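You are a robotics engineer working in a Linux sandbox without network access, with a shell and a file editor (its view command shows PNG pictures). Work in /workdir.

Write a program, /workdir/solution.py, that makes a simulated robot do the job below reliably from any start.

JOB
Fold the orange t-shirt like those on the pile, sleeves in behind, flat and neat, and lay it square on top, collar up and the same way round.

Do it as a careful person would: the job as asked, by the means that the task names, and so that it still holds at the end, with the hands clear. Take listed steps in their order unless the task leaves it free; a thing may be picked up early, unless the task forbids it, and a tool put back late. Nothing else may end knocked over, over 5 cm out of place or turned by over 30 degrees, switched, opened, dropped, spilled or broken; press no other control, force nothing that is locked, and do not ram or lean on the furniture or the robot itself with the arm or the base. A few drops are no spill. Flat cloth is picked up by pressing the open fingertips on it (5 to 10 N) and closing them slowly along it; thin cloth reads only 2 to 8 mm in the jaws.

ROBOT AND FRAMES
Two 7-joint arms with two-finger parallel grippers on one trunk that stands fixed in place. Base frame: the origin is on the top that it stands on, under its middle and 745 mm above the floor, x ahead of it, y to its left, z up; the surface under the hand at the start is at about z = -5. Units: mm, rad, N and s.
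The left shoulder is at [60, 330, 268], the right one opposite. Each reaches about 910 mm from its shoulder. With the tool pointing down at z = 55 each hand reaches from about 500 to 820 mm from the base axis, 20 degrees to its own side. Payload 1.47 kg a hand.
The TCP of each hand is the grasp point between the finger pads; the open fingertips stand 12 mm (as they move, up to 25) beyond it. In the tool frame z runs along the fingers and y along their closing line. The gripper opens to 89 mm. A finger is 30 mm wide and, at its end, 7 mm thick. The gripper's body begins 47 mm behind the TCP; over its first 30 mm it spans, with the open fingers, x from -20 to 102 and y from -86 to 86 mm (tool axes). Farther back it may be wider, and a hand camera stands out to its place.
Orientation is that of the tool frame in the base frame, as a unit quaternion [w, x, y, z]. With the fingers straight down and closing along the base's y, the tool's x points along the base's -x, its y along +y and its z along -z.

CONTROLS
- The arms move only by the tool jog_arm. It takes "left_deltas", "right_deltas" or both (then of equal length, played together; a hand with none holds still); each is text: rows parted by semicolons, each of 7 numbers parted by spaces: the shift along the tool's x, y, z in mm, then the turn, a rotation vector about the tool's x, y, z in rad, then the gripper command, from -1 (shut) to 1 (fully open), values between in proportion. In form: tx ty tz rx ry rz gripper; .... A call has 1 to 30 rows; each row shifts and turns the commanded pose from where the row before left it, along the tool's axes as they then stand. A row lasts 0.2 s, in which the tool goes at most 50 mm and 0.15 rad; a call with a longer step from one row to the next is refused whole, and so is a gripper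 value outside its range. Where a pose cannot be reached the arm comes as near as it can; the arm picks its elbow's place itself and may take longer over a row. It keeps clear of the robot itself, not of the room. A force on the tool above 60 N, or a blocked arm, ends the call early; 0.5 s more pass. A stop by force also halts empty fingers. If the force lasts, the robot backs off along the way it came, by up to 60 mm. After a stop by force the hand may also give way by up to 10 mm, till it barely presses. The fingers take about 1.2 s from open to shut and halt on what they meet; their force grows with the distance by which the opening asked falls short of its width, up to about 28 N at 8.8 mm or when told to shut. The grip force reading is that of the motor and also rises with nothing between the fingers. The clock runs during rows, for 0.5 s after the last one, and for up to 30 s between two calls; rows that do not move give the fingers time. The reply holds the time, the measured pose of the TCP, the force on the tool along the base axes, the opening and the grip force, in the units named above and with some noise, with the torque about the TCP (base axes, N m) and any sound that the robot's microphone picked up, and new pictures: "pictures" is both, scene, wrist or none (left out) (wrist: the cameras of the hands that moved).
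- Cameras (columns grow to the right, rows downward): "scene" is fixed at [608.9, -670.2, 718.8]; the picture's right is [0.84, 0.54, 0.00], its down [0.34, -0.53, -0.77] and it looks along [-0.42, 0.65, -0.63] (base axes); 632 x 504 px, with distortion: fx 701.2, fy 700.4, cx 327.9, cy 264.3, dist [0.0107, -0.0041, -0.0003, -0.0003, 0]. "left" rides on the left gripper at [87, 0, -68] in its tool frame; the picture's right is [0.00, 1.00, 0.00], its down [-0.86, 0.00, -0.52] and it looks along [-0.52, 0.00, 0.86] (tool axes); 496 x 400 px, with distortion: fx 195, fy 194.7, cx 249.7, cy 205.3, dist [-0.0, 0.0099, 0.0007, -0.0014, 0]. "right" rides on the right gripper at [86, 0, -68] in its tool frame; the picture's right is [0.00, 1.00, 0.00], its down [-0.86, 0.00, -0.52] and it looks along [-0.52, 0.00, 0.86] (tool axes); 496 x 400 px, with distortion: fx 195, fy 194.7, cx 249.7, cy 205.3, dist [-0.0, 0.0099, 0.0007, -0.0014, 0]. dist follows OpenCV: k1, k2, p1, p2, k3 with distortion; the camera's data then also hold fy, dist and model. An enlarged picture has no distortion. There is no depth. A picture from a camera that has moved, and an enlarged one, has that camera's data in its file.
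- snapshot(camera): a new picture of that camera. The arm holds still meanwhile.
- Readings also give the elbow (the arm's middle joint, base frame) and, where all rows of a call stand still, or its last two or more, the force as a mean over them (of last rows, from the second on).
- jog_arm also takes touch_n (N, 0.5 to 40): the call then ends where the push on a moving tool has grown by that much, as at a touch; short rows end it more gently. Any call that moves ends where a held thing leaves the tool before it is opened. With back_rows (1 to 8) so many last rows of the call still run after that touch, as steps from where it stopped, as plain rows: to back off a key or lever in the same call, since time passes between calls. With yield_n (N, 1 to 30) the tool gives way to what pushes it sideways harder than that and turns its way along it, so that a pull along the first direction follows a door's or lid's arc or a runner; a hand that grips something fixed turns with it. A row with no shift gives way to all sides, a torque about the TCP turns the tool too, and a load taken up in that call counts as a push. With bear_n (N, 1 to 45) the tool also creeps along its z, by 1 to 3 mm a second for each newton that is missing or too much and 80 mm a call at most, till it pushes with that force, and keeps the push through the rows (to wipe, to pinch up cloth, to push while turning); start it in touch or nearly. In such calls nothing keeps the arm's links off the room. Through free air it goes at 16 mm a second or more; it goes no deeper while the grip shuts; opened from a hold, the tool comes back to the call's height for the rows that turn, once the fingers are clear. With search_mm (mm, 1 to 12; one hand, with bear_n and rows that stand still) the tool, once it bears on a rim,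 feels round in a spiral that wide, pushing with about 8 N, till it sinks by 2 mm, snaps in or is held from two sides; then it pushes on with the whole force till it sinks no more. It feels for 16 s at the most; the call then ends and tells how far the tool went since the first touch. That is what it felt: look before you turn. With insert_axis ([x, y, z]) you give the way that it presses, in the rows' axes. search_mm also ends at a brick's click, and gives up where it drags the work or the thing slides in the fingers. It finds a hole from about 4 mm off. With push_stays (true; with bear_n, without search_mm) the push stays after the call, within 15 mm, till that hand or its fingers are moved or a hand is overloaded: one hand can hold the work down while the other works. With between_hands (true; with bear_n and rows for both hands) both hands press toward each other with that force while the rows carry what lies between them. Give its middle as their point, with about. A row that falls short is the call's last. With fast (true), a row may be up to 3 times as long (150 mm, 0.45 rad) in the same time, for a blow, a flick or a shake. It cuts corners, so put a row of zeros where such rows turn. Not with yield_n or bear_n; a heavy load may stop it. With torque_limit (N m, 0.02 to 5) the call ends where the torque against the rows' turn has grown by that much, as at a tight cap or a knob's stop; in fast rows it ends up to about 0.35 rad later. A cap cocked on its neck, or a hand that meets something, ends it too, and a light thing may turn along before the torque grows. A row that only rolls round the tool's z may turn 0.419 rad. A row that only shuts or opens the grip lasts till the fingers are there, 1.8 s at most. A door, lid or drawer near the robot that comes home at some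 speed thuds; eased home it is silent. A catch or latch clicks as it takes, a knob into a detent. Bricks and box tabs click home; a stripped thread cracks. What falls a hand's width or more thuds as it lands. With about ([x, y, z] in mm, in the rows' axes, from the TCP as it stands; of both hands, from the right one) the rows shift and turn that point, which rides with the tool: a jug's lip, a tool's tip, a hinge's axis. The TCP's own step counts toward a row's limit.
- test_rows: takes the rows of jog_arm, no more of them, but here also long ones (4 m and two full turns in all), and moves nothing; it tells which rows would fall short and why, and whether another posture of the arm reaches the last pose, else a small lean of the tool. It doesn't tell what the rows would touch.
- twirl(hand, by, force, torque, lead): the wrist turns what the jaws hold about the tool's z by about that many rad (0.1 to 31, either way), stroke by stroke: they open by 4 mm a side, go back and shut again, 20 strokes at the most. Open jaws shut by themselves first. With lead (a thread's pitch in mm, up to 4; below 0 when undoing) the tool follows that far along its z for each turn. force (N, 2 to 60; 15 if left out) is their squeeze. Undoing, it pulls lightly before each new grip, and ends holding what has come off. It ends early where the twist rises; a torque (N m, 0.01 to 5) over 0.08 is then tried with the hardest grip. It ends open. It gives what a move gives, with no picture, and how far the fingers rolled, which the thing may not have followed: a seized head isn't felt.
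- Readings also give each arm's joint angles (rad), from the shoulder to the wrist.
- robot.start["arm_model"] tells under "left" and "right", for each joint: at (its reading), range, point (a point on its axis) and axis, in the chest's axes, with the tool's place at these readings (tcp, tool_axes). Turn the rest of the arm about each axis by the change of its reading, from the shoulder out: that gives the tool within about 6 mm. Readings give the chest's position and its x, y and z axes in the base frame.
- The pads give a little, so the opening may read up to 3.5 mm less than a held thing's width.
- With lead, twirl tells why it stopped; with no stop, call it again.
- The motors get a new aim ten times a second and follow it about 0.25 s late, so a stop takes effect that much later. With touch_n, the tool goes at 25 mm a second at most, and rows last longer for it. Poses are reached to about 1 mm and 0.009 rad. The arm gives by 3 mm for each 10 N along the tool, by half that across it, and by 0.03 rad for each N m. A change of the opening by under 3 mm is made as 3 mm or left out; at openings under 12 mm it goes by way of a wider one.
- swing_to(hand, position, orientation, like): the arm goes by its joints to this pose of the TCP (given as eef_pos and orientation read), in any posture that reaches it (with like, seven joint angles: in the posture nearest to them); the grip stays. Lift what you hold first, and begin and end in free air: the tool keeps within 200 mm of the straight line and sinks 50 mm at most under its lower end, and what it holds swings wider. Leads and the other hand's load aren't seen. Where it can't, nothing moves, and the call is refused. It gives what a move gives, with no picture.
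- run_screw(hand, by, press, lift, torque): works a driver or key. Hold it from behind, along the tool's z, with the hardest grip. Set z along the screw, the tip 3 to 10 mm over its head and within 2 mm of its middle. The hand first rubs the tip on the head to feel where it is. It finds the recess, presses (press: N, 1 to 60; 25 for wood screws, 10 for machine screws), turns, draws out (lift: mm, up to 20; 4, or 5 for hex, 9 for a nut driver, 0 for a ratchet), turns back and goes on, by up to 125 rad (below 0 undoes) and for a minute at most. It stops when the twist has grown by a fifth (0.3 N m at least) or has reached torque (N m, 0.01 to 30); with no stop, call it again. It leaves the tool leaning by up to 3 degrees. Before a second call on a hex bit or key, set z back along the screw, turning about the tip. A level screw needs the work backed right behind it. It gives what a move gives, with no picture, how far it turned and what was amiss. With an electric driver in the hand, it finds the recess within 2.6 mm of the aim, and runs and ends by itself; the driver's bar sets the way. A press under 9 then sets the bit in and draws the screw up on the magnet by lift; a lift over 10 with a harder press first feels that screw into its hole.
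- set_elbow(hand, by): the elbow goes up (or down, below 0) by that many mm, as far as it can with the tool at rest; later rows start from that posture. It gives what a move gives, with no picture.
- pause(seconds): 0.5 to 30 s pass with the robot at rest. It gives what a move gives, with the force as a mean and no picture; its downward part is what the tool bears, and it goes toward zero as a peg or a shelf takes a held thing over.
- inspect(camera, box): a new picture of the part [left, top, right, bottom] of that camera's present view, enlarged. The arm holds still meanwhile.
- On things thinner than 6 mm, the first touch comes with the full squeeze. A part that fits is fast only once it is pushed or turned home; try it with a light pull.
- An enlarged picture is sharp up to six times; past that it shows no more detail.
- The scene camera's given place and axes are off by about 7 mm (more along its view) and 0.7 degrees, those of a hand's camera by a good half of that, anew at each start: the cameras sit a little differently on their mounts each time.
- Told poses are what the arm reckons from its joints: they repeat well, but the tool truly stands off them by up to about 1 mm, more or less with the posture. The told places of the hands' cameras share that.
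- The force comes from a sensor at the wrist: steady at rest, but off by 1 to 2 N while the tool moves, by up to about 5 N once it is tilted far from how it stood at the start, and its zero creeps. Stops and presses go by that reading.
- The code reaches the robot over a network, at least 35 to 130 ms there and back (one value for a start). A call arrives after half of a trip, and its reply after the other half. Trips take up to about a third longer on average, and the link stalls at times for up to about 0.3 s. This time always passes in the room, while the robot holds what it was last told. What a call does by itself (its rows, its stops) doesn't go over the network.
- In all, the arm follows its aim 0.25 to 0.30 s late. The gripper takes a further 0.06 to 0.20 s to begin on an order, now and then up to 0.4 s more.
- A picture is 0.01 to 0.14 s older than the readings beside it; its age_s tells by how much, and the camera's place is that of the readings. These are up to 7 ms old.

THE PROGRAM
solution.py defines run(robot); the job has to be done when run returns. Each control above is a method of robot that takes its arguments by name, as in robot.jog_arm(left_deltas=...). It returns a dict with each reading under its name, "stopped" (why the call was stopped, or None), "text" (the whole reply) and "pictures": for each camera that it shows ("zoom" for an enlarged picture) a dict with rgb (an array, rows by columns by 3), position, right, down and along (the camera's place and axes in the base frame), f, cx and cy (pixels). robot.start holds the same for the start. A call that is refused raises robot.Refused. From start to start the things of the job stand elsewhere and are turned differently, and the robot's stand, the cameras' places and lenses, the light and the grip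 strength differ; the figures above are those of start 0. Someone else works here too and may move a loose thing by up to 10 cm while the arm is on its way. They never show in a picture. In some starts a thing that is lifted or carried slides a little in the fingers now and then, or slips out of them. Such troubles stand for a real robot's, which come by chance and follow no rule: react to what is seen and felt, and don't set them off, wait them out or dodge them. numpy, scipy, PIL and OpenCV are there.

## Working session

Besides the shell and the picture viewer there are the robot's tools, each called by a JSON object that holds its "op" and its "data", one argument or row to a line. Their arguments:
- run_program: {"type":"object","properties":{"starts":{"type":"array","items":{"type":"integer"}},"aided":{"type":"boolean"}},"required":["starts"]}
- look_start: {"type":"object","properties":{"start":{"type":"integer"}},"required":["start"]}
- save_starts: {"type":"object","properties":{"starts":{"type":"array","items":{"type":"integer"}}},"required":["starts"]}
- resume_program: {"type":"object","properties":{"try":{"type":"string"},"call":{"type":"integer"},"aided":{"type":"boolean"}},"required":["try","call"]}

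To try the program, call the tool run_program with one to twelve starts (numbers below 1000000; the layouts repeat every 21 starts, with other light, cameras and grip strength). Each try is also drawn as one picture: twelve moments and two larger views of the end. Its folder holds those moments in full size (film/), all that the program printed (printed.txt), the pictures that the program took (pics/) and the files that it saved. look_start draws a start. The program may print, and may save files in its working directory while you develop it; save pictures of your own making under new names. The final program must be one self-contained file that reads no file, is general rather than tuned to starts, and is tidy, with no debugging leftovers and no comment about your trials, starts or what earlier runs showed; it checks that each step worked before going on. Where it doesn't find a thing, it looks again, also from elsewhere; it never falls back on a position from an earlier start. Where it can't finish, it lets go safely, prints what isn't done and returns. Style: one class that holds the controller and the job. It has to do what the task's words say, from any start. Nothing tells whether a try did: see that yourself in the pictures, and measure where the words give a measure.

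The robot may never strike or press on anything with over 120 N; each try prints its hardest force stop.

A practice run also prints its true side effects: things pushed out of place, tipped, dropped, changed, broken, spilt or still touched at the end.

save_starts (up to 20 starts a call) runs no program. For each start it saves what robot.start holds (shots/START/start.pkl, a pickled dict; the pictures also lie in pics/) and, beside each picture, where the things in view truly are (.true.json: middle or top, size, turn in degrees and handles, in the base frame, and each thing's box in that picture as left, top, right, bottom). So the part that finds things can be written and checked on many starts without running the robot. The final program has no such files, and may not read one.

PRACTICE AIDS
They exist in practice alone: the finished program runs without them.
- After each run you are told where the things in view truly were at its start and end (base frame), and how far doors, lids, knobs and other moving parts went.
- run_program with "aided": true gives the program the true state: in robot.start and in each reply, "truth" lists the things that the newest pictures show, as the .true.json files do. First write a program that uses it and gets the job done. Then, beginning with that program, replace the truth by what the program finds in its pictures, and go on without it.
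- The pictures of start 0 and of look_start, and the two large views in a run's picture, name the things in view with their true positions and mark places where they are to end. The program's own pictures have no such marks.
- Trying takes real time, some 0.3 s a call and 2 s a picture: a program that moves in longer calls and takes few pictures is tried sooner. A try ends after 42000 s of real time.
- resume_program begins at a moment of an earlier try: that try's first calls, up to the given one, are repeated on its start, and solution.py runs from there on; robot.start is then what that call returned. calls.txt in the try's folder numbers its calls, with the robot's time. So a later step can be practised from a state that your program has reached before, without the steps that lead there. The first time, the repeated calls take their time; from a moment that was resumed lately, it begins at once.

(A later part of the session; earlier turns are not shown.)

```bash
cd /workdir && ls && ls src dev && wc -l src/*.py && cat src/a_head.py
```

```text
dev
old
pics
runs
shots
solution.py
src
start0
dev:
__pycache__
balls.py
base.py
build.sh
coll.py
core.py
dry.py
ed.py
exp.py
exp024.py
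exp040.py
fin.py
fitballs.py
lib.py
m.png
m2.png
mock.py
mont.py
nullfit.py
plan.py
pv.py
rows.py
show.py
slv.py
surv.py
two.py
view.py
why.py

src:
a_head.py
b_cloth.py
c_arm.py
d_see.py
e_job.py
z_dev.py
  299 src/a_head.py
  130 src/b_cloth.py
  301 src/c_arm.py
  130 src/d_see.py
  377 src/e_job.py
   63 src/z_dev.py
 1300 total
"""Fold the orange t-shirt and lay it on the pile of folded shirts.

The shirt is shaken out and laid face down, its sides and sleeves are folded
in, the collar half is folded over the hem half, and the folded shirt is raised
by one side and drawn onto the pile. The hand cameras check every step.

Lengths are in mm and angles in rad. A frame is (x, y, heading) on the table.
A waypoint is (x, y, height over the table, yaw, tilt x, tilt y) of the shut
fingertips, the opening, and the third joint's angle for an arm that swings
there. A track is an array of waypoints, with time along its first axis, and
a job is one or two tracks side by side. Hand 0 is the left one.
"""
import itertools

import cv2
import numpy as np
from scipy.optimize import least_squares
from scipy.sparse.csgraph import dijkstra
from scipy.spatial import cKDTree
from scipy.spatial.transform import Rotation

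HANDS = (0, 1)
NAMES = ("left", "right")
SIDES = np.array([1.0, -1.0])
UP = np.array([0.0, 0.0, 1.0])
QUARTER = np.pi / 2
HOVER = 100.0
ROUNDS = 5

# From the fingertips to the TCP and to the wrist's level, and from the tool's axis to the wrist.
TIP, TOOL, WRIST = 25.0, 272.0, 76.0

# The hand camera's place (from the fingertips) and axes, in the tool's axes.
CAMERA = np.array([87.0, 0.0, -93.0])
CAMERA_AXES = np.array([[0, 1, 0], [-0.857, 0, -0.515], [-0.515, 0, 0.857]])

# Balls around the hand: centre from the fingertips, radius, and the share of the opening that it moves by.
HAND_BALLS = np.array([
    [0, 2, -20, 17, 0.5], [0, -2, -20, 17, -0.5], [0, 31, -82, 19, 0.45], [0, -31, -82, 19, -0.45],
    [0, 22, -125, 34, 0], [0, -22, -125, 34, 0], [93, 0, -105, 21, 0], [52, 0, -130, 14, 0], [-36, 0, -110, 25, 0],
    [0, 0, -185, 45, 0], [0, 0, -235, 44, 0], [0, 0, -285, 44, 0]])

# Balls around the arm: a joint, the joint along whose axis it lies off that, how far, how far inward, and the radius.
ARM_BALLS = np.array([
    [5, 4, 0, 15, 45], [5, 4, 0, -35, 45], [5, 4, -85, -30, 46], [5, 4, -150, 0, 46], [5, 4, -220, -15, 52],
    [3, 4, 70, -80, 52], [3, 4, 0, -85, 50], [3, 4, 0, -10, 52], [1, 2, 250, 0, 50], [1, 2, 160, 10, 54],
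    [1, 2, 90, 80, 54], [1, 2, 0, 85, 54]])
RADII = np.r_[HAND_BALLS[:, 3], ARM_BALLS[:, 4]]

# The trunk's foot, bracket and mast, as rods: two ends and a radius.
TRUNK = (((0, 0, 0), (0, 0, 40), 54), ((-80, 0, 90), (30, 0, 90), 32), ((15, 0, 0), (-130, 0, 800), 18))

# Half of the flat shirt's outline, from the middle of its hem: toward the collar, and to the side.
HALF_SHIRT = np.array([[0, 159], [260, 162], [256, 202], [341, 247], [399, 130], [424, 60], [438, 52],
                       [424, 22]], float)
SHIRT = np.vstack([HALF_SHIRT, HALF_SHIRT[::-1] * [1, -1]])
HEM, SLEEVE, LENGTH = HALF_SHIRT[0], HALF_SHIRT[3], HALF_SHIRT[6, 0]
CORNERS = np.array([HEM, HEM * (1, -1)])


# -------------------------------------------------------------------- geometry

def norm(v):
    return np.sqrt(dot(v, v))


def unit(v):
    return v / np.maximum(norm(v), 1e-9)[..., None]


def dot(a, b):
    return np.einsum("...i,...i", a, b)


def heading(v):
    return np.arctan2(v[..., 1], v[..., 0])


def toward(angle):
    return np.stack([np.cos(angle), np.sin(angle)], -1)


def wrap(angle, about=0.0, period=2 * np.pi):
    return (angle - about + period / 2) % period - period / 2 + about


def turned(vectors, angle):
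    vectors = np.asarray(vectors, float)
    return vectors[..., :1] * toward(angle) + vectors[..., 1:2] * toward(angle + QUARTER)


def to_base(frame, points):
    """Points given in a frame, in the base's axes."""
    return frame[..., :2] + turned(points, frame[..., 2])


def to_frame(frame, points):
    """Points given in the base's axes, in a frame."""
    return turned(points - frame[..., :2], -frame[..., 2])


def at_height(places, z):
    return np.concatenate([places, np.full(places.shape[:-1] + (1,), z)], -1)


def mesh(*axes):
    return np.stack(np.meshgrid(*axes, indexing="ij"), -1)


def box(half):
    """The corners of a box about the origin."""
    return np.array([[1, 1], [-1, 1], [-1, -1], [1, -1]]) * np.asarray(half, float)


def outside_box(points, half):
    """How far points lie outside a box about the origin; below zero inside it."""
    over = np.abs(points) - half
    return norm(np.maximum(over, 0)) + np.minimum(over.max(-1), 0)


def to_rod(points, first, second):
    """How far points lie from the line between two ends."""
    points, rod = points - first, np.subtract(second, first)
    return norm(points - np.clip(dot(points, rod) / dot(rod, rod), 0, 1)[..., None] * rod)


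def along_outline(corners, spacing):
    """Evenly spaced points on a closed outline."""
    loop = np.vstack([corners, corners[:1]]).astype(float)
    run_up = np.r_[0, np.cumsum(norm(np.diff(loop, axis=0)))]
    at = np.arange(0, run_up[-1], spacing)
    return np.stack([np.interp(at, run_up, column) for column in loop.T], -1)


def area(outline):
    return cv2.contourArea(outline.astype(np.float32))


def depth_in(outline, points):
    """How far points lie inside an outline; below zero outside it."""
    outline = outline.astype(np.float32)
    return np.array([cv2.pointPolygonTest(outline, point, True) for point in points.tolist()])


def centroid(outline):
    moments = cv2.moments(outline.astype(np.float32))
    return np.array([moments["m10"], moments["m01"]]) / moments["m00"]


# -------------------------------------------------------------------- tracks

def way(place, height, yaw, tilt=(0, 0), opening=0.0):
    return np.array([place[0], place[1], height, yaw, tilt[0], tilt[1], opening, 0], float)


def raised(waypoints, height):
    """The waypoints, lifted to at least a height."""
    return np.maximum(waypoints, np.where(np.arange(8) == 2, height, -np.inf))


def opened(waypoints, opening):
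    return np.where(np.arange(8) == 6, opening, waypoints)


def placed(frame, track):
    """A track given in a frame, in the base's axes."""
    track = np.array(track)
    track[..., :2], track[..., 4:6] = to_base(frame, track[..., :2]), turned(track[..., 4:6], frame[2])
    track[..., 3] += frame[2]
    return track


def subdivide(track, parts):
    """The track with its legs cut into so many equal parts."""
    parts = np.broadcast_to(parts, len(track) - 1)
    return np.concatenate([*(np.linspace(*leg, endpoint=False) for leg in zip(track, track[1:], parts)), track[-1:]])


def rotations(vectors):
    return Rotation.from_rotvec(vectors.reshape(-1, 3)).as_matrix().reshape(*vectors.shape, 3)


def tool_axes(track):
    """The tool's axes, as columns, at each waypoint: straight down at its yaw, then tilted."""
    return (rotations(at_height(turned(track[..., 4:6], -QUARTER), 0.0))
            @ rotations(at_height(np.pi * toward(track[..., 3] / 2), 0.0)))


def room_between(first, second):
    """The room between two arms, given as the centres of their balls."""
    squares = dot(first, first)[..., None] + dot(second, second)[..., None, :] - 2 * first @ second.swapaxes(-1, -2)
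    return (np.sqrt(np.abs(squares)) - (RADII[:, None] + RADII)).min((-1, -2))


def cramp(room):
    """What it costs in a plan to have only so much room."""
    return np.maximum(25 - room, 0) ** 2 / 25


# -------------------------------------------------------------------- pictures

def camera_of(picture, mount=np.zeros(6)):
    """A picture's camera, as its place and its axes in rows, corrected for how it sits on its mount."""
    axes = np.array([picture["right"], picture["down"], picture["along"]])
    return picture["position"] + mount[3:] @ axes, Rotation.from_rotvec(mount[:3] / 500).as_matrix() @ axes


def pixels_of(picture, rays):
    """The pixels at which rays, given in the camera's axes, show."""
    x, y = (rays[..., axis] / np.maximum(rays[..., 2], 1) for axis in (0, 1))
    k1, k2, p1, p2, k3 = picture.get("dist", np.zeros(5))
    r = np.minimum(x * x + y * y, 4)
    gain = 1 + r * (k1 + r * (k2 + r * k3))
    column = picture["f"] * (x * gain + 2 * p1 * x * y + p2 * (r + 2 * x * x)) + picture["cx"]
    row = picture.get("fy", picture["f"]) * (y * gain + p1 * (r + 2 * y * y) + 2 * p2 * x * y) + picture["cy"]
    return np.clip(np.stack([column, row], -1), -1e4, 1e4)


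def rays_of(picture, pixels):
    """The rays, in the camera's axes, through pixels of a hand camera's whole picture."""
    lens = np.array([[picture["f"], 0, picture["cx"]], [0, picture["fy"], picture["cy"]], [0, 0, 1]])
    flat = cv2.undistortPoints(np.array(pixels, float)[:, None], lens, np.array(picture["dist"], float))
    return at_height(flat[:, 0], 1.0)


def land(camera, rays, z):
    """Where a camera's rays meet a level plane."""
    position, axes = camera
    rays = rays @ axes
    return position[:2] + rays[:, :2] * (z - position[2]) / np.minimum(rays[:, 2:], -0.05)


def in_view(pixels):
    """How far pixels lie inside that part of a hand camera's picture which the open hand leaves free."""
    across, row = np.abs(pixels[..., 0] - 248), pixels[..., 1]
    return np.min([248 - across, row, 325 - row, np.maximum(238 - row, 72 - across)], axis=0)


def tints(picture, camera, points):
    """How warm and how green, on a log scale, a picture shows points of the base frame; nan where it doesn't."""
    light = np.log(cv2.GaussianBlur(picture["rgb"].astype(np.float32), (0, 0), 0.8) + 6)
    tint = light @ np.array([[1, -0.5], [0, 1], [-1, -0.5]], np.float32)
    pixels = pixels_of(picture, (points - camera[0]) @ camera[1].T).astype(np.float32)
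    seen = cv2.remap(tint, pixels, None, cv2.INTER_LINEAR, borderValue=(np.nan, np.nan))
    if "dist" in picture:
        seen[in_view(pixels) < 0] = np.nan
    return seen


def edges_of(picture):
    """The rays through a picture's edges, and those one pixel farther along them, the bright side on the left."""
    down, right = np.gradient(cv2.GaussianBlur(picture["rgb"][..., 2].astype(np.float32), (0, 0), 1.2))
    strong = cv2.Canny((50 * right).astype(np.int16), (50 * down).astype(np.int16), 100, 150, L2gradient=True) > 0
    pixels = np.argwhere(strong)[:, ::-1]
    along = unit(np.c_[-down[strong], right[strong]])
    free = in_view(pixels) > 3
    return rays_of(picture, pixels[free]), rays_of(picture, (pixels + along)[free])


def outline_of(places, mask):
    """The outline of the largest patch in a map, anticlockwise in steps of 2 mm; None if there is no large one."""
    mask = cv2.morphologyEx(mask.astype(np.uint8), cv2.MORPH_OPEN, np.ones((3, 3), np.uint8))
    mask = cv2.morphologyEx(mask, cv2.MORPH_CLOSE, np.ones((5, 5), np.uint8))
    patches = [places[patch[:, 0, 1], patch[:, 0, 0]]
               for patch in cv2.findContours(mask, cv2.RETR_EXTERNAL, cv2.CHAIN_APPROX_NONE)[0]]
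    largest = max(patches, key=area, default=None)
    if largest is None or area(largest) < 10000:
        return None
    return along_outline(np.mean([np.roll(largest, shift, 0) for shift in range(-2, 3)], 0), 2)


def rectangle_around(points, normals, inner):
    """The heading and the four sides' offsets of the rectangle around the inner places that most edges lie on."""
    found = []
    for angle in np.arange(0, QUARTER, 0.01):
        votes, offsets = 0, []
        for normal in angle + QUARTER * np.arange(4):
            least = (inner @ toward(normal)).max()
            facing = points[np.abs(wrap(normals - normal)) < 0.12]
            counts = np.histogram(facing @ toward(normal), 200, (least, least + 1200))[0]
            counts = np.convolve(counts, [1, 2, 2, 2, 1], "same") + 100 * (np.arange(200) == 5)
            votes += counts.max()
            offsets.append(least + 6 * counts.argmax() + 3)
        found.append((votes, angle, *offsets))
    return np.array(max(found)[1:])


def fit_box(outline, about):
    """The frame and half size of the box that an outline's sides lie on, its heading near a given one."""
    tangents = np.roll(outline, -8, 0) - np.roll(outline, 8, 0)
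    angle = np.angle(np.sum(np.exp(4j * heading(tangents)))) / 4
    for spread in (0.25, 0.15):
        off = wrap(heading(tangents) - angle, 0, QUARTER)
        angle += off[np.abs(off) < spread].mean()
    angle = wrap(angle, about, QUARTER)
    low, high = np.percentile(turned(outline, -angle), [5, 95], axis=0)
    return np.r_[turned((low + high) / 2, angle), angle], (high - low) / 2
```

```bash
cd /workdir && cat src/b_cloth.py
```

```text
# -------------------------------------------------------------------- the shirt's outline

def corners_of(outline, least=0.8):
    """The indices of an outline's outward corners."""
    bend = wrap(heading(np.roll(outline, -15, 0) - outline) - heading(outline - np.roll(outline, 15, 0)))
    sharpest = np.max([np.roll(bend, shift) for shift in range(-15, 16)], 0)
    return np.flatnonzero((bend == sharpest) & (bend > least))


def outermost(points, direction):
    return points[np.argmax(points @ np.asarray(direction, float))]


def find_hem(outline, about):
    """The frame of a hem that lies free, heading into the shirt about as given, and its two corners; else None."""
    found = []
    for first, second in itertools.permutations(corners_of(outline), 2):
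        edge = np.roll(outline, -first, 0)[:(second - first) % len(outline) + 1]
        frame = np.r_[(edge[0] + edge[-1]) / 2, heading(edge[-1] - edge[0]) + QUARTER]
        sides = np.array([outline[first - 55] - edge[0], outline[(second + 55) % len(outline)] - edge[-1]])
        faults = np.r_[abs(norm(edge[-1] - edge[0]) - 2 * HEM[1] + 12) / 35, abs(len(edge) - HEM[1]) / 25,
                       np.abs(to_frame(frame, edge)[:, 0]).max() / 35, np.abs(wrap(heading(sides) - frame[2])) / 0.6]
        if faults.max() < 1 and abs(wrap(frame[2] - about)) < 0.6:
            found.append((faults.sum(), frame, edge[[0, -1]]))
    if not found:
        return None
    _, frame, ends = min(found, key=lambda option: option[0])
    return frame, np.array([outermost(outline[norm(outline - end) < 25], turned((-1, side), frame[2]))
                            for end, side in zip(ends, (1, -1))])


def fit_points(points, outline, frame):
    """The frame near a given one that lays points on an outline."""
    near, scale = cKDTree(outline), np.array([1, 1, 0.005])
    return least_squares(lambda trial: np.r_[near.query(to_base(trial, points))[0], 0.5 * (trial - frame) / scale],
                         frame, loss="cauchy", f_scale=6, x_scale=scale, max_nfev=60).x


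# -------------------------------------------------------------------- the hands' tracks

def pinch(place, yaw, opening):
    return [way(place, HOVER, yaw, opening=opening), way(place, 3, yaw, opening=opening), way(place, 9, yaw)]


def release(waypoint, onward, opening=26):
    """Opens the fingers a little, brushes the cloth out of them and leaves upward."""
    return [waypoint + way(share * np.asarray(onward), rise, 0, opening=opening)
            for share, rise in ((0, 0), (1, 6), (1, 40), (0, HOVER))]


def carry(first, second):
    """Joins two jobs so that the hands keep their distance while they turn from the one to the other."""
    ways = np.linspace(first[-1], second[0], 6)
    spread = first[-1, :, :2] - first[-1, :, :2].mean(0)
    ways[..., :2] = ways[..., :2].mean(1, keepdims=True) + turned(spread, ways[..., 3] - ways[0, :, 3])
    return np.concatenate([first, ways[1:-1], second])


def trail(place, inward, lane):
    """Lifts the shirt by one spot, turns it and trails it out along a lane, so that its far end comes first."""
    yaw = inward + wrap(lane[2] - inward - 1.7) - lane[2]
    lay = [way((along, 0), height, yaw) for along, height in ((140, 530), (40, 420), (260, 130), (400, 55), (450, 14))]
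    return np.vstack([*pinch(place, inward, 28), way(place, 200, inward),
                      placed(lane, lay + release(lay[-1], (20, 0), 32))])[:, None]


def hang_by_ends(ends, site):
    """Lifts the shirt by both ends, the left one first, and lays it down with its hem at a site's origin."""
    yaw, half = heading(ends[0] - ends[1]), 0.48 * norm(ends[0] - ends[1])
    lift = [pinch(end, yaw, 28) + [way(end + 0.04 * (ends.mean(0) - end), 250, yaw)] for end in ends]
    lay = [[way((along, across), height, wrap(QUARTER, yaw - site[2]))
            for along, height in ((10, 400), (-20, 350), (220, 50), (310, 14))] for across in (half, -half)]
    lay = [track + release(track[-1], (0, 0), 40) for track in lay]
    return carry(np.stack(lift, 1), placed(site, np.stack(lay, 1)))


def lay_by_hem(site, half=145.0):
    """Shakes the shirt that hangs from its hem, lays it down collar first and draws it on to unroll the collar."""
    lay = [[way((LENGTH + 65, across), 530, QUARTER), way((LENGTH + 50, across), 425, QUARTER),
            way((150, across), 75, QUARTER), way((10, across), 14, QUARTER, (0.5, 0))] for across in (half, -half)]
    return placed(site, np.stack([track + release(track[-1], (-15, 0)) for track in lay], 1))


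def hang_by_hem(hem, corners, site, flip):
    """Peels the shirt off the table by its hem and lays it down at a site, if asked on its other face."""
    spots, yaw = corners + turned([(2, -14), (2, 14)], hem[2]), hem[2] + QUARTER
    lift = [pinch(spot, yaw, 30) + [way(spot + 150 * toward(hem[2]), 465, yaw)] for spot in spots]
    lay = lay_by_hem(site, norm(spots[0] - spots[1]) / 2 - 1)
    lay[..., 3] = yaw + wrap(site[2] - hem[2] + flip * np.pi)
    return carry(np.stack(lift, 1), lay[:, ::-1] if flip else lay)


def fold_over(place, end, yaw, opening, height, tilt):
    """Takes the cloth's edge at a place and carries it over in an arch."""
    onward, span = unit(end - place), norm(end - place)
    arch = [way(place + (end - place) * (1 - np.cos(np.pi * share)) / 2,
                8 + (height - 8) * share + 0.36 * span * np.sin(np.pi * share), yaw, -tilt * share * onward)
            for share in np.arange(1, 7) / 6]
    return np.array(pinch(place, yaw, opening) + arch + release(arch[-1], 22 * onward, 24))


def fold_side(outline, crease):
    """Folds a side in by its hem corner and its sleeve, in the shirt's frame."""
    side = np.sign(crease)
    spots = [outermost(outline, (-1, side)) + (14, -2 * side), outermost(outline, (0.3, side)) + (-4, -5 * side)]
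    return np.stack([fold_over(spot, spot * (1, -1) + (0, 2 * crease + 5 * side), 0, 30, 14, 0.55) for spot in spots], 1)


def fold_down(outline):
    """Folds the collar half over the hem half by the shoulders, in the shirt's frame."""
    chest, tracks = outline[np.abs(outline[:, 0] - 360) < 20, 1], []
    for across, splay in ((chest.max() - 17, -0.12), (chest.min() + 17, 0.12)):
        spot = np.array([outline[np.abs(outline[:, 1] - across) < 3, 0].max() - 12, across])
        tracks.append(fold_over(spot, np.array([20, across]), QUARTER, 50, 22, 0.4) + way((0, 0), 0, 0, (0, splay)))
    return np.stack(tracks, 1)


def scoop(side, half):
    """Slips one finger under a side of the folded shirt as the other comes down on it, in that shirt's frame."""
    track = [way((10, side * (half - inward)), height, 0, (0, -0.42 * side), opening)
             for inward, height, opening in ((17, HOVER, 56), (17, 10.6, 56), (25, 9.3, 38), (33, 6.5, 20), (33, 6.5, 0))]
    return subdivide(np.array(track), (1, 4, 4, 1))


def hoist(side, half):
    """Raises the scooped side so far that only the other side still rests."""
    return np.array([way((10, side * (half - 24 - rise ** 2 / 190)), rise + 8, 0, (0, -0.42 * side))
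                     for rise in (20, 50, 90, 125)])
```

```bash
cd /workdir && cat src/c_arm.py
```

```text
class ShirtFolder:
    """The controller of both arms and the steps of the job. A step that fails raises RuntimeError."""

    def __init__(self, robot):
        self.robot = robot
        self.reading = robot.start
        self.random = np.random.default_rng(0)
        models = [robot.start["arm_model"][name] for name in NAMES]
        self.model_angles = np.array([model["at"] for model in models])
        self.model_range = np.array([model["range"] for model in models])
        self.model_pivots = unit(np.array([model["axis"] for model in models]))
        self.model_tool = np.array([model["tool_axes"] for model in models]).swapaxes(1, 2)
        self.model_places = np.array([[*model["point"], model["tcp"]] for model in models]) + robot.start["chest position"]
        self.model_places[:, 7] += TIP * self.model_tool[..., 2]
        self.shoulder = self.model_places[:, 1]
        self.lens = [robot.start["pictures"][name] for name in NAMES]
        self.mount, self.white = np.zeros((2, 6)), np.zeros((2, 2))
        self.table_z, self.pile_height = -5.0, 40.0
        self.edges = self.walls = np.zeros((0, 3))
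        self.pile = self.pile_half = self.pile_shape = None
        self.shirt = self.frame = self.face_up = None
        self.under_way = {}
        self.surveys = 0
        self.state = [self.read_state(hand) for hand in HANDS]

    # ---------------------------------------------------------------- the arms' geometry, for arrays of hands too

    def azimuth(self, hand, place):
        return heading(place[..., :2] - self.shoulder[hand, :2])

    def tips(self, track):
        return track[..., :3] + self.table_z * UP

    def chain(self, hand, joints):
        """At some joint angles: the places of the joints and fingertips, the joints' axes and the tool's axes."""
        turns = rotations((joints - self.model_angles[hand])[..., None] * self.model_pivots[hand])
        for joint in range(1, 7):
            turns[..., joint, :, :] = turns[..., joint - 1, :, :] @ turns[..., joint, :, :]
        links = dot(turns, np.diff(self.model_places[hand], axis=-2)[..., None, :])
        places = self.shoulder[hand][..., None, :] + np.cumsum(np.insert(links, 0, 0, axis=-2), axis=-2)
        return places, dot(turns, self.model_pivots[hand][..., None, :]), turns[..., 6, :, :] @ self.model_tool[hand]

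    def follow(self, hand, joints, tips, axes, free=np.ones((7, 1))):
        """The joint angles one step on toward a pose, by the least motion of the free joints, as the robot picks it."""
        places, pivots, tool = self.chain(hand, joints)
        miss = np.concatenate([(tips - places[..., 7, :]) / 300, np.cross(tool, axes, axis=-2).sum(-1) / 2], -1)
        effects = np.concatenate([np.cross(pivots, places[..., 7:, :] - places[..., :7, :]) / 300, pivots], -1) * free
        step = (effects @ np.linalg.solve(effects.swapaxes(-1, -2) @ effects + 1e-3 * np.eye(6), miss[..., None]))[..., 0]
        return joints + step / np.maximum(norm(step) / 0.7, 1)[..., None]

    def posture(self, hand, waypoints):
        """The joint angles with which an arm takes up waypoints, its elbow up."""
        joints = np.zeros_like(waypoints[..., :7]) + (0, -0.2, 0, 1.9, 0, 1.3, 0)
        joints[..., 0] = -SIDES[hand] * self.azimuth(hand, waypoints) - waypoints[..., 7]
        joints[..., 2] = waypoints[..., 7]
        joints[..., 6] = SIDES[hand] * (waypoints[..., 3] - self.azimuth(hand, waypoints))
        axes = tool_axes(self.lean(hand, waypoints))
        for _ in range(6):
            joints = self.follow(hand, joints, self.tips(waypoints), axes, np.arange(7)[:, None] != 2)
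        return joints

    def lean(self, hand, track):
        """The track with the tool leant toward or away from the shoulder as far as reaching it takes."""
        track, out = track.copy(), toward(self.azimuth(hand, track))
        tips = self.tips(track) - self.shoulder[hand]
        for _ in range(5):
            angle, outward = norm(track[..., 4:6]), dot(track[..., 4:6], out)
            level = norm(tips[..., :2] - TOOL * np.sinc(angle / np.pi)[..., None] * track[..., 4:6]) - WRIST * np.cos(outward)
            rise = tips[..., 2] + TOOL * np.cos(angle) - WRIST * np.sin(outward)
            nearest, farthest = (np.sqrt(np.maximum(span ** 2 - rise ** 2, 110 ** 2)) for span in (160, 628))
            track[..., 4:6] += np.clip((level - np.clip(level, nearest, farthest)) / TOOL, -0.2, 0.2)[..., None] * out
        return track

    def body(self, hand, joints, opening):
        """The centres of the balls around an arm, and the room that it has to its limits and to fixed things."""
        places, pivots, tool = self.chain(hand, joints)
        balls = HAND_BALLS[:, :3] + np.multiply.outer(opening, HAND_BALLS[:, 4:] * (0, 1, 0))
        joint, link, along, inward, _ = ARM_BALLS.T
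        off = (pivots[..., link, :] * along[:, None] + pivots[..., joint, :] * inward[:, None]) * SIDES[hand][..., None, None]
        centres = np.concatenate([places[..., 7:, :] + balls @ tool.swapaxes(-1, -2), places[..., joint, :] - off], -2)
        own, other = self.shoulder[hand][..., None, :], self.shoulder[1 - hand][..., None, :]
        heights, order = centres[..., 2] - self.table_z, np.arange(len(RADII))
        to_pile = np.hypot(np.maximum(self.to_pile(centres[..., :2]), 0), np.maximum(heights - self.pile_height, 0))
        gaps = [np.where(order > 1, np.minimum(heights, to_pile) + 12, np.inf),
                np.where(order < len(HAND_BALLS), to_rod(centres, own * (1 - UP), own) - 75, np.inf),
                *(to_rod(centres, *ends) - radius for *ends, radius in ((other * (1 - UP), other, 75), *TRUNK)),
                *(wall[2] - centres[..., :2] @ wall[:2] - 20 for wall in self.walls)]
        to_limits = np.minimum(joints - self.model_range[hand, :, 0], self.model_range[hand, :, 1] - joints)
        return centres, np.minimum((np.min(gaps, 0) - RADII).min(-1), 200 * (to_limits.min(-1) - 0.05))

    def sweep(self, hand, track):
        """What body gives, for an arm that plays a track; a lean for the sake of reach counts as a lack of room."""
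        legs = np.abs(np.diff(track, axis=0))
        sizes = np.maximum(norm(legs[..., :3]) / 50, legs[..., 3] / 0.35)
        wanted = subdivide(track, [int(size.max()) + 1 for size in sizes])
        track = self.lean(hand, wanted)
        joints = [self.posture(hand, wanted[0])]
        for tips, axes in zip(self.tips(track)[1:], tool_axes(track)[1:]):
            joints.append(self.follow(hand, joints[-1], tips, axes))
        centres, room = self.body(hand, np.array(joints), track[..., 6])
        return centres, np.minimum(room, np.minimum(45 + 2 * track[..., 2], 130) - 170 * norm((track - wanted)[..., 4:6]))

    def rooms(self, hands, jobs):
        """For many jobs: the least room of each arm and, with two, between them and around the cloth they hold."""
        centres, rooms = self.sweep(hands, jobs)
        if hands.shape[1] == 1:
            return rooms.min(0)
        cloth = self.to_stands(np.linspace(jobs[..., 0, :2], jobs[..., 1, :2], 7)).min((0, 1)) + 25
        return np.c_[rooms.min(0), room_between(centres[:, :, 0], centres[:, :, 1]).min(0), cloth]

    def assign(self, jobs, leeway=1.0):
        """Gives each of several like jobs to the hands that have the most room for it.

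        Where room is short it tries other elbow postures and, within a leeway, turns and leans of the tools.
        Returns a plan for each job: its cost, its least room and each hand's track.
        """
        count, width = len(jobs), jobs[0].shape[1]
        choices = np.tile(mesh(*[HANDS] * (width + 1)).reshape(-1, width + 1), (count, 1))
        hands, family = (choices[:, :1] + np.arange(width)) % 2, np.arange(len(choices)).reshape(count, -1)
        plain = np.repeat(np.stack(jobs, 1), family.shape[1], 1)
        roll = plain[..., 3] - self.azimuth(hands, plain)
        middle = (roll.min(0) + roll.max(0)) / 2
        turn = np.pi * (np.floor(-middle / np.pi) + choices[:, 1:])
        plain[..., 3] += turn
        tracks, changes = plain.copy(), np.zeros((len(choices), width, 5))
        cost, room = np.full((2, len(choices)), np.inf)
        tried, trials = family.ravel(), changes.copy()
        for _ in range(4 + 8 // count):
            varied = plain[:, tried]
            varied[..., 4:6] *= 1 - np.minimum(0.5 * leeway * np.abs(trials[..., 3:4]), 1)
            varied[..., 3:6] += leeway * trials[..., :3] * (0.3, 0.12, 0.12)
            varied[..., 7] = 0.7 * trials[..., 4]
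            rooms = self.rooms(hands[tried], varied)
            costs = cramp(rooms).sum(1) + (trials ** 2 @ (9, 6, 6, 8, 0.5) + 0.2 * np.abs(middle + turn)[tried]).sum(1)
            for trial, which in enumerate(tried):
                if costs[trial] < cost[which]:
                    cost[which], room[which] = costs[trial], rooms[trial].min()
                    tracks[:, which], changes[which] = varied[:, trial], trials[trial]
            leaders = np.take_along_axis(family, np.argsort(cost[family])[:, :2], 1)
            tried = leaders[cost[leaders[:, 0]] > 2].ravel()
            if not tried.size:
                break
            tried = np.repeat(tried, max(2, 40 // len(tried)))
            steps = self.random.normal(0, 0.8, changes[tried].shape) * (self.random.random(changes[tried].shape) < 0.35)
            trials = np.clip(changes[tried] + steps, -1.8, 1.8)
        return [(cost[best], room[best], dict(zip(hands[best].tolist(), tracks[:, best].swapaxes(0, 1))))
                for best in leaders[:, 0]]

    def resting_places(self, hand):
        """Waypoints high up at which a hand may wait, the first one over where it stands."""
        state = self.state[hand]
        roll = np.clip(state[3] - self.azimuth(hand, state), -1.6, 1.6)
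        return np.array([way(state, max(state[2], 420), state[3], opening=89)]
                        + [way(self.shoulder[hand, :2] + 360 * toward(angle), 420, angle + roll, opening=89)
                           for angle in SIDES[hand] * np.linspace(-0.8, 2, 8)])

    # ---------------------------------------------------------------- moving

    def read(self, hand, name):
        return np.array(self.reading[f"{NAMES[hand]}_{name}"], float)

    def read_pose(self, hand):
        return self.read(hand, "eef_pos"), Rotation.from_quat(np.roll(self.read(hand, "orientation"), -1)).as_matrix()

    def read_state(self, hand):
        """The waypoint at which the hand stands, its yaw unwound as the last joint is."""
        position, axes = self.read_pose(hand)
        tilt = unit(axes[:2, 2]) * np.arccos(np.clip(-axes[2, 2], -1, 1))
        yaw = heading(Rotation.from_rotvec([-tilt[1], tilt[0], 0]).apply(axes[:, 0]))
        unwound = self.azimuth(hand, position) + SIDES[hand] * self.read(hand, "joint angles")[6]
        tip, opening = position + TIP * axes[:, 2], self.read(hand, "opening")
        return way(tip, tip[2] - self.table_z, wrap(yaw, unwound), tilt, opening if opening > 18 else 0)

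    def rows(self, tracks, step, turn):
        """Cuts tracks into rows of equal duration: the TCP's place, its axes and the opening at each."""
        parts = 10
        dense = {hand: self.lean(hand, subdivide(np.array([self.state[hand], *track]), parts))
                 for hand, track in tracks.items()}
        cost = 1e-6
        for path in dense.values():
            turns = Rotation.from_matrix(tool_axes(path))
            cost = np.maximum(cost, norm(np.diff(path[:, :3], axis=0)) / step)
            cost = np.maximum(cost, (turns[:-1].inv() * turns[1:]).magnitude() / turn)
        clock = np.r_[0, np.cumsum(cost)]
        legs = [np.linspace(a, b, int(np.ceil(b - a)) + 1)[1:] for a, b in zip(clock[::parts], clock[parts::parts])]
        rows = {}
        for hand, path in dense.items():
            path = np.stack([np.interp(np.concatenate(legs), clock, column) for column in path.T], -1)
            axes = tool_axes(path)
            openings = np.repeat([waypoint[6] for waypoint in tracks[hand]], [len(leg) for leg in legs])
            rows[hand] = list(zip(self.tips(path) - TIP * axes[:, :, 2], axes, openings))
        return rows

    def deltas(self, hand, rows):
        """Rows as the text that jog_arm takes."""
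        position, axes = self.read_pose(hand)
        lines = []
        for next_position, next_axes, opening in rows:
            values = [*(next_position - position) @ axes, *Rotation.from_matrix(axes.T @ next_axes).as_rotvec(),
                      min(opening / 44.5 - 1, 1)]
            lines.append(" ".join(f"{value:.4f}" for value in values))
            position, axes = next_position, next_axes
        return ";".join(lines)

    def command(self, control, **arguments):
        """Calls a control that moves the robot, and notes where the hands then stand."""
        try:
            self.reading = control(**arguments)
        except self.robot.Refused as refusal:
            raise RuntimeError(str(refusal)) from refusal
        self.state = [self.read_state(hand) for hand in HANDS]
        if self.reading["stopped"]:
            raise RuntimeError(self.reading["stopped"])

    def move(self, tracks, step=42.0, turn=0.125, **options):
        """Plays the hands' tracks together from where they stand."""
        rows = self.rows(tracks, step, turn)
        for first in range(0, len(next(iter(rows.values()))), 30):
            part = {hand: listed[first:first + 30] for hand, listed in rows.items()}
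            self.command(self.robot.jog_arm, **options,
                         **{NAMES[hand] + "_deltas": self.deltas(hand, part[hand]) for hand in part})
            if "bear_n" not in options and any(norm(self.read_pose(hand)[0] - part[hand][-1][0]) > 15 for hand in part):
                raise RuntimeError("a move fell short")

    def swing(self, hand, waypoint):
        """Swings an empty hand to a waypoint. Tells whether the robot took the order."""
        axes = tool_axes(self.lean(hand, waypoint))
        try:
            self.command(self.robot.swing_to, hand=NAMES[hand], position=(self.tips(waypoint) - TIP * axes[:, 2]).tolist(),
                         orientation=np.roll(Rotation.from_matrix(axes).as_quat(), 1).tolist(),
                         like=self.posture(hand, waypoint).tolist())
        except RuntimeError as trouble:
            if not isinstance(trouble.__cause__, self.robot.Refused):
                raise
            return False
        return True

    def swing_costs(self, hand, postures):
        """The cost of an arm's swing from each of its postures to each, with the other arm in each of its own."""
        joints = np.linspace(postures[hand][:, None], postures[hand][None], 14)
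        centres, room = self.body(hand, joints, self.state[hand][6])
        waiting, _ = self.body(1 - hand, postures[1 - hand], self.state[1 - hand][6])
        tips = centres[..., 0, :]
        room = np.min([room, tips[..., 2] - self.table_z - 80, 190 - to_rod(tips, tips[0], tips[-1] + 1)], axis=0)
        room = np.minimum(room[..., None], room_between(centres[..., None, :, :], waiting))
        cost = 3 + np.abs(joints[-1] - joints[0]).max(-1)[..., None] + cramp(room - 10).mean(0)
        return np.where(room.min(0) > np.minimum(np.minimum(room[0], room[-1]) - 4, 5), cost, np.inf)

    def travel(self, goals):
        """Swings the empty hands to waypoints one at a time, by way of resting places where that leaves more room."""
        ready = {hand: [opened(raised(state, HOVER), min(state[6], goals[hand][6]))] for hand, state in enumerate(self.state)}
        if any(norm(ready[hand][0] - self.state[hand]) > 4 for hand in HANDS):
            self.move(ready)
        stops = [np.vstack([self.state[hand], goals[hand], raised(goals[hand], 300), self.resting_places(hand)])
                 for hand in HANDS]
        postures = [np.vstack([self.read(hand, "joint angles"), self.posture(hand, stops[hand][1:])]) for hand in HANDS]
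        count = len(stops[0])
        start, end, other = np.indices((count,) * 3)
        costs = np.full((count ** 2,) * 2, np.inf)
        costs[start * count + other, end * count + other] = self.swing_costs(0, postures)
        costs[other * count + start, other * count + end] = self.swing_costs(1, postures)
        away = [np.abs(posture[1] - posture[0]).max() > 0.03 for posture in postures]
        here, goal = 0, away[0] * count + away[1]
        while here != goal:
            onward = dijkstra(costs.T, indices=goal, return_predecessors=True)[1][here]
            if onward < 0:
                raise RuntimeError("there is no free way for the arms")
            hand = int(onward // count == here // count)
            if self.swing(hand, stops[hand][divmod(onward, count)[hand]]):
                here = onward
            else:
                costs[here, onward] = np.inf
        if any(abs(goals[hand][6] - self.state[hand][6]) > 4 for hand in HANDS):
            self.move({hand: [opened(state, goals[hand][6])] for hand, state in enumerate(self.state)})

    def approach(self, tracks):
        """Brings hands to the starts of their tracks; a hand without one gets out of the way."""
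        goals = {hand: track[0] for hand, track in tracks.items()}
        for hand in set(HANDS) - set(tracks):
            places = self.resting_places(hand)
            centres, room = self.sweep(hand, places[None])
            between = room_between(self.sweep(1 - hand, tracks[1 - hand])[0][:, None], centres).min(0)
            cost = cramp(room[0] - 5) + cramp(between / 3) + 0.01 * norm(places[:, :2] - self.state[hand][:2])
            goals[hand] = places[np.argmin(cost + cramp(between))]
        self.travel(goals)

    def touch(self, place, start, end):
        """The height at which shut fingertips, going down between two heights, touch something."""
        jobs = [np.array([[way(place, height, yaw)] for height in (start + 50, start, max(end, 0))]) for yaw in (0, QUARTER)]
        tracks = min(self.assign(jobs, 0), key=lambda plan: plan[0])[2]
        (hand, track), = tracks.items()
        self.approach(tracks)
        self.move({hand: track[1:2]})
        try:
            self.move({hand: [way(place, end, track[0, 3])]}, step=3, touch_n=3)
        except RuntimeError:
            height = self.state[hand][2]
            self.move({hand: track[:1]})
            return height
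        raise RuntimeError("the fingers felt nothing where a surface should be")
```

```bash
cd /workdir && cat src/d_see.py
```

```text
    # ---------------------------------------------------------------- seeing

    def tint(self, shots, places, height):
        """How much warmer and greener than the table the shots, as (hand, picture), show places on average."""
        points = at_height(places, self.table_z + height)
        seen = np.array([tints(picture, camera_of(picture, self.mount[hand]), points) - self.white[hand]
                         for hand, picture in shots])
        return np.nansum(seen, 0) / np.maximum(np.isfinite(seen).sum(0), 1)

    def warmth(self, shots, centre, half, height):
        """A map from above: its cells' places, and how warm in colour the things on the table are there."""
        places = centre + mesh(*[np.linspace(-half, half, 500)] * 2)
        return places, self.tint(shots, places, height)[..., 0] * (self.on_table(places) > 5)

    def on_table(self, places):
        return np.min(self.edges[:, 2] - places @ self.edges[:, :2].T, axis=-1, initial=1e3)

    def to_pile(self, places):
        return outside_box(to_frame(self.pile, places), self.pile_half + 8)

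    def to_stands(self, places):
        return np.min([norm(places) - 58, *(norm(places - at[:2]) - 68 for at in self.shoulder.values())], axis=0)

    def clearance(self, places):
        """How far places lie from the table's edges, the robot's stands and the pile."""
        return np.min([self.on_table(places), self.to_stands(places), self.to_pile(places)], axis=0)

    def survey(self):
        """Turns both hands high over the table to see all of it, and the walls. Returns the shots."""
        shots = []
        if self.surveys:
            self.travel({hand: way(at[:2] + (300, -at[1] * (0.2, 0.5)[self.surveys % 2]), 450, -2.4, opening=89)
                         for hand, at in self.shoulder.items()})
        else:
            shots += self.lens.items()
        self.surveys += 1
        starts = dict(self.state)
        for share in (0.8, 0.4, 0, -0.4):
            self.move({hand: [way(start, 450, share * start[3], opening=89)] * 2 for hand, start in starts.items()},
                      pictures="wrist")
            shots += [(hand, self.reading["pictures"][hand]) for hand in HANDS]
        return shots

    def find_pile(self, shots):
        """Finds the pile's rough place. Returns its outline."""
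        places, warmth = self.warmth(shots, np.array([200, 0]), 900, self.pile_height)
        outline = outline_of(places, warmth < -0.33)
        if outline is None:
            raise RuntimeError("no pile of folded shirts is in sight")
        self.pile, self.pile_half = fit_box(outline, 0)
        return outline

    def read_room(self, shots):
        """Finds the cameras' colour casts, the pile's rough place, the table's edges and the walls."""
        ahead = at_height(mesh(np.arange(150, 450, 10.0), np.arange(-300, 300, 10.0)), self.table_z)
        for hand in HANDS:
            seen = [tints(picture, camera_of(picture), ahead) for taker, picture in shots if taker == hand]
            self.white[hand] = np.nanmedian(seen, axis=(0, 1, 2))
        pile = self.find_pile(shots)
        self.find_table(shots, np.vstack([pile + 15 * unit(pile - self.pile[:2])]
                                         + [shoulder[:2] + box((30, 30)) for shoulder in self.shoulder.values()]))
        walls = []
        for side, edge in enumerate(self.edges):
            span = np.linspace(-self.edges[side - 1, 2], self.edges[side - 3, 2], 40)
            beyond = turned(mesh(edge[2] + np.arange(40, 140, 10), span), heading(edge))
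            tint = self.tint(shots, beyond, 0)
            if np.mean(tint[..., 1] - tint[..., 0] / 2 > 0.07) > max(0.15, 3 * np.mean(tint[..., 0] > 0.2)):
                walls.append(edge + [0, 0, 15])
        self.walls = np.reshape(walls, (-1, 3))

    def find_table(self, shots, inner):
        """Fits the table's edges, and with them how each camera sits on its mount, to the edges in the shots."""
        edges = [edges_of(picture) for _, picture in shots]

        def landed(mounts, which=0):
            return np.vstack([land(camera_of(picture, mounts[HANDS.index(hand)]), rays[which], self.table_z)
                              for (hand, picture), rays in zip(shots, edges)])

        def misses(guess):
            points = landed(guess[5:].reshape(2, 6))
            return (dot(points, toward(guess[0] + sides * QUARTER)) - guess[1 + sides]) / far

        told = np.zeros((2, 6))
        normals = heading(landed(told, 1) - landed(told)) - QUARTER
        eyes = np.repeat([picture["position"] for _, picture in shots], [len(rays[0]) for rays in edges], axis=0)
        far = np.maximum(norm(at_height(landed(told), self.table_z) - eyes) / 500, 1) ** 1.5
        guess = np.r_[rectangle_around(landed(told), normals, inner), told.ravel()]
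        sides = np.round((normals - guess[0]) / QUARTER).astype(int) % 4
        kept = (np.abs(misses(guess)) < 18) & (np.abs(wrap(normals - guess[0], 0, QUARTER)) < 0.12)
        doubt = np.r_[0.1, [30] * 4, [3] * 12]
        fit = least_squares(lambda trial: np.r_[0.6 * np.arcsinh(misses(trial)[kept] / 2), (trial - guess) / doubt],
                            guess, max_nfev=12).x
        self.edges = np.c_[toward(fit[0] + QUARTER * np.arange(4)), fit[1:5]]
        self.mount = dict(zip(HANDS, fit[5:].reshape(2, 6)))

    def viewpoint(self, places):
        """The hand and the waypoint from which its camera sees some places best from above."""
        centre = (places.min(0) + places.max(0)) / 2
        shifts = np.arange(-240, 241, 60)
        grid = mesh(shifts, shifts, (330, 400, 470), np.arange(-4, 5) * np.pi / 6, (0, 0.15, 0.3)).reshape(-1, 5)
        ways = np.c_[grid[:, :4], grid[:, 4:] * toward(grid[:, 3]), np.full(len(grid), 89)]
        axes = tool_axes(ways)
        ways[:, :2] += centre - (axes @ CAMERA)[:, :2]
        rays = (at_height(places, 0.0) - (ways[:, :3] + axes @ CAMERA)[:, None]) @ axes @ CAMERA_AXES.T
        sight = np.minimum(in_view(pixels_of(self.lens["left"], rays)).min(1), 10) - 0.06 * norm(grid[:, :2])
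        ways, sight = ways[np.argsort(-sight)[:600]], -np.sort(-sight)[:600]
        found = []
        for hand in HANDS:
            reached = norm(self.lean(hand, ways) - ways) < 0.02
            merit = (sight + np.minimum(self.body(hand, ways, 1)[1], 45) - 200 * ~reached
                     - 1.5 * np.abs(ways[:, 3] - self.state[hand][3]) + 0.01 * ways[:, 2]
                     - 0.01 * norm(ways[:, :2] - self.shoulder[hand][:2]))
            found.append((merit.max(), hand, ways[merit.argmax()]))
        return max(found)[1:]

    def look(self, places, height=4.0, margin=50.0):
        """Takes an enlarged picture of some places from above and returns it as a map of warmth."""
        centre = (places.min(0) + places.max(0)) / 2
        places = places[np.argmax(places @ toward(np.arange(16) * np.pi / 8).T, axis=0)]
        hand, waypoint = self.viewpoint(places)
        self.approach({hand: [waypoint]}, 0)
        for arm in HANDS:
            self.straighten(arm)
        position, axes = self.read_pose(hand)
        around = at_height(places + margin * unit(places - centre), self.table_z)
        pixels = pixels_of(self.lens[hand], ((around - position) @ axes - CAMERA - TIP * UP) @ CAMERA_AXES.T)
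        part = np.clip([pixels.min(0), pixels.max(0)], 0, (495, 325)).astype(int).ravel().tolist()
        picture = self.robot.inspect(camera=hand, box=part)["pictures"]["zoom"]
        return self.warmth([(hand, picture)], centre, np.abs(around[:, :2] - centre).max() + 30, height)
```

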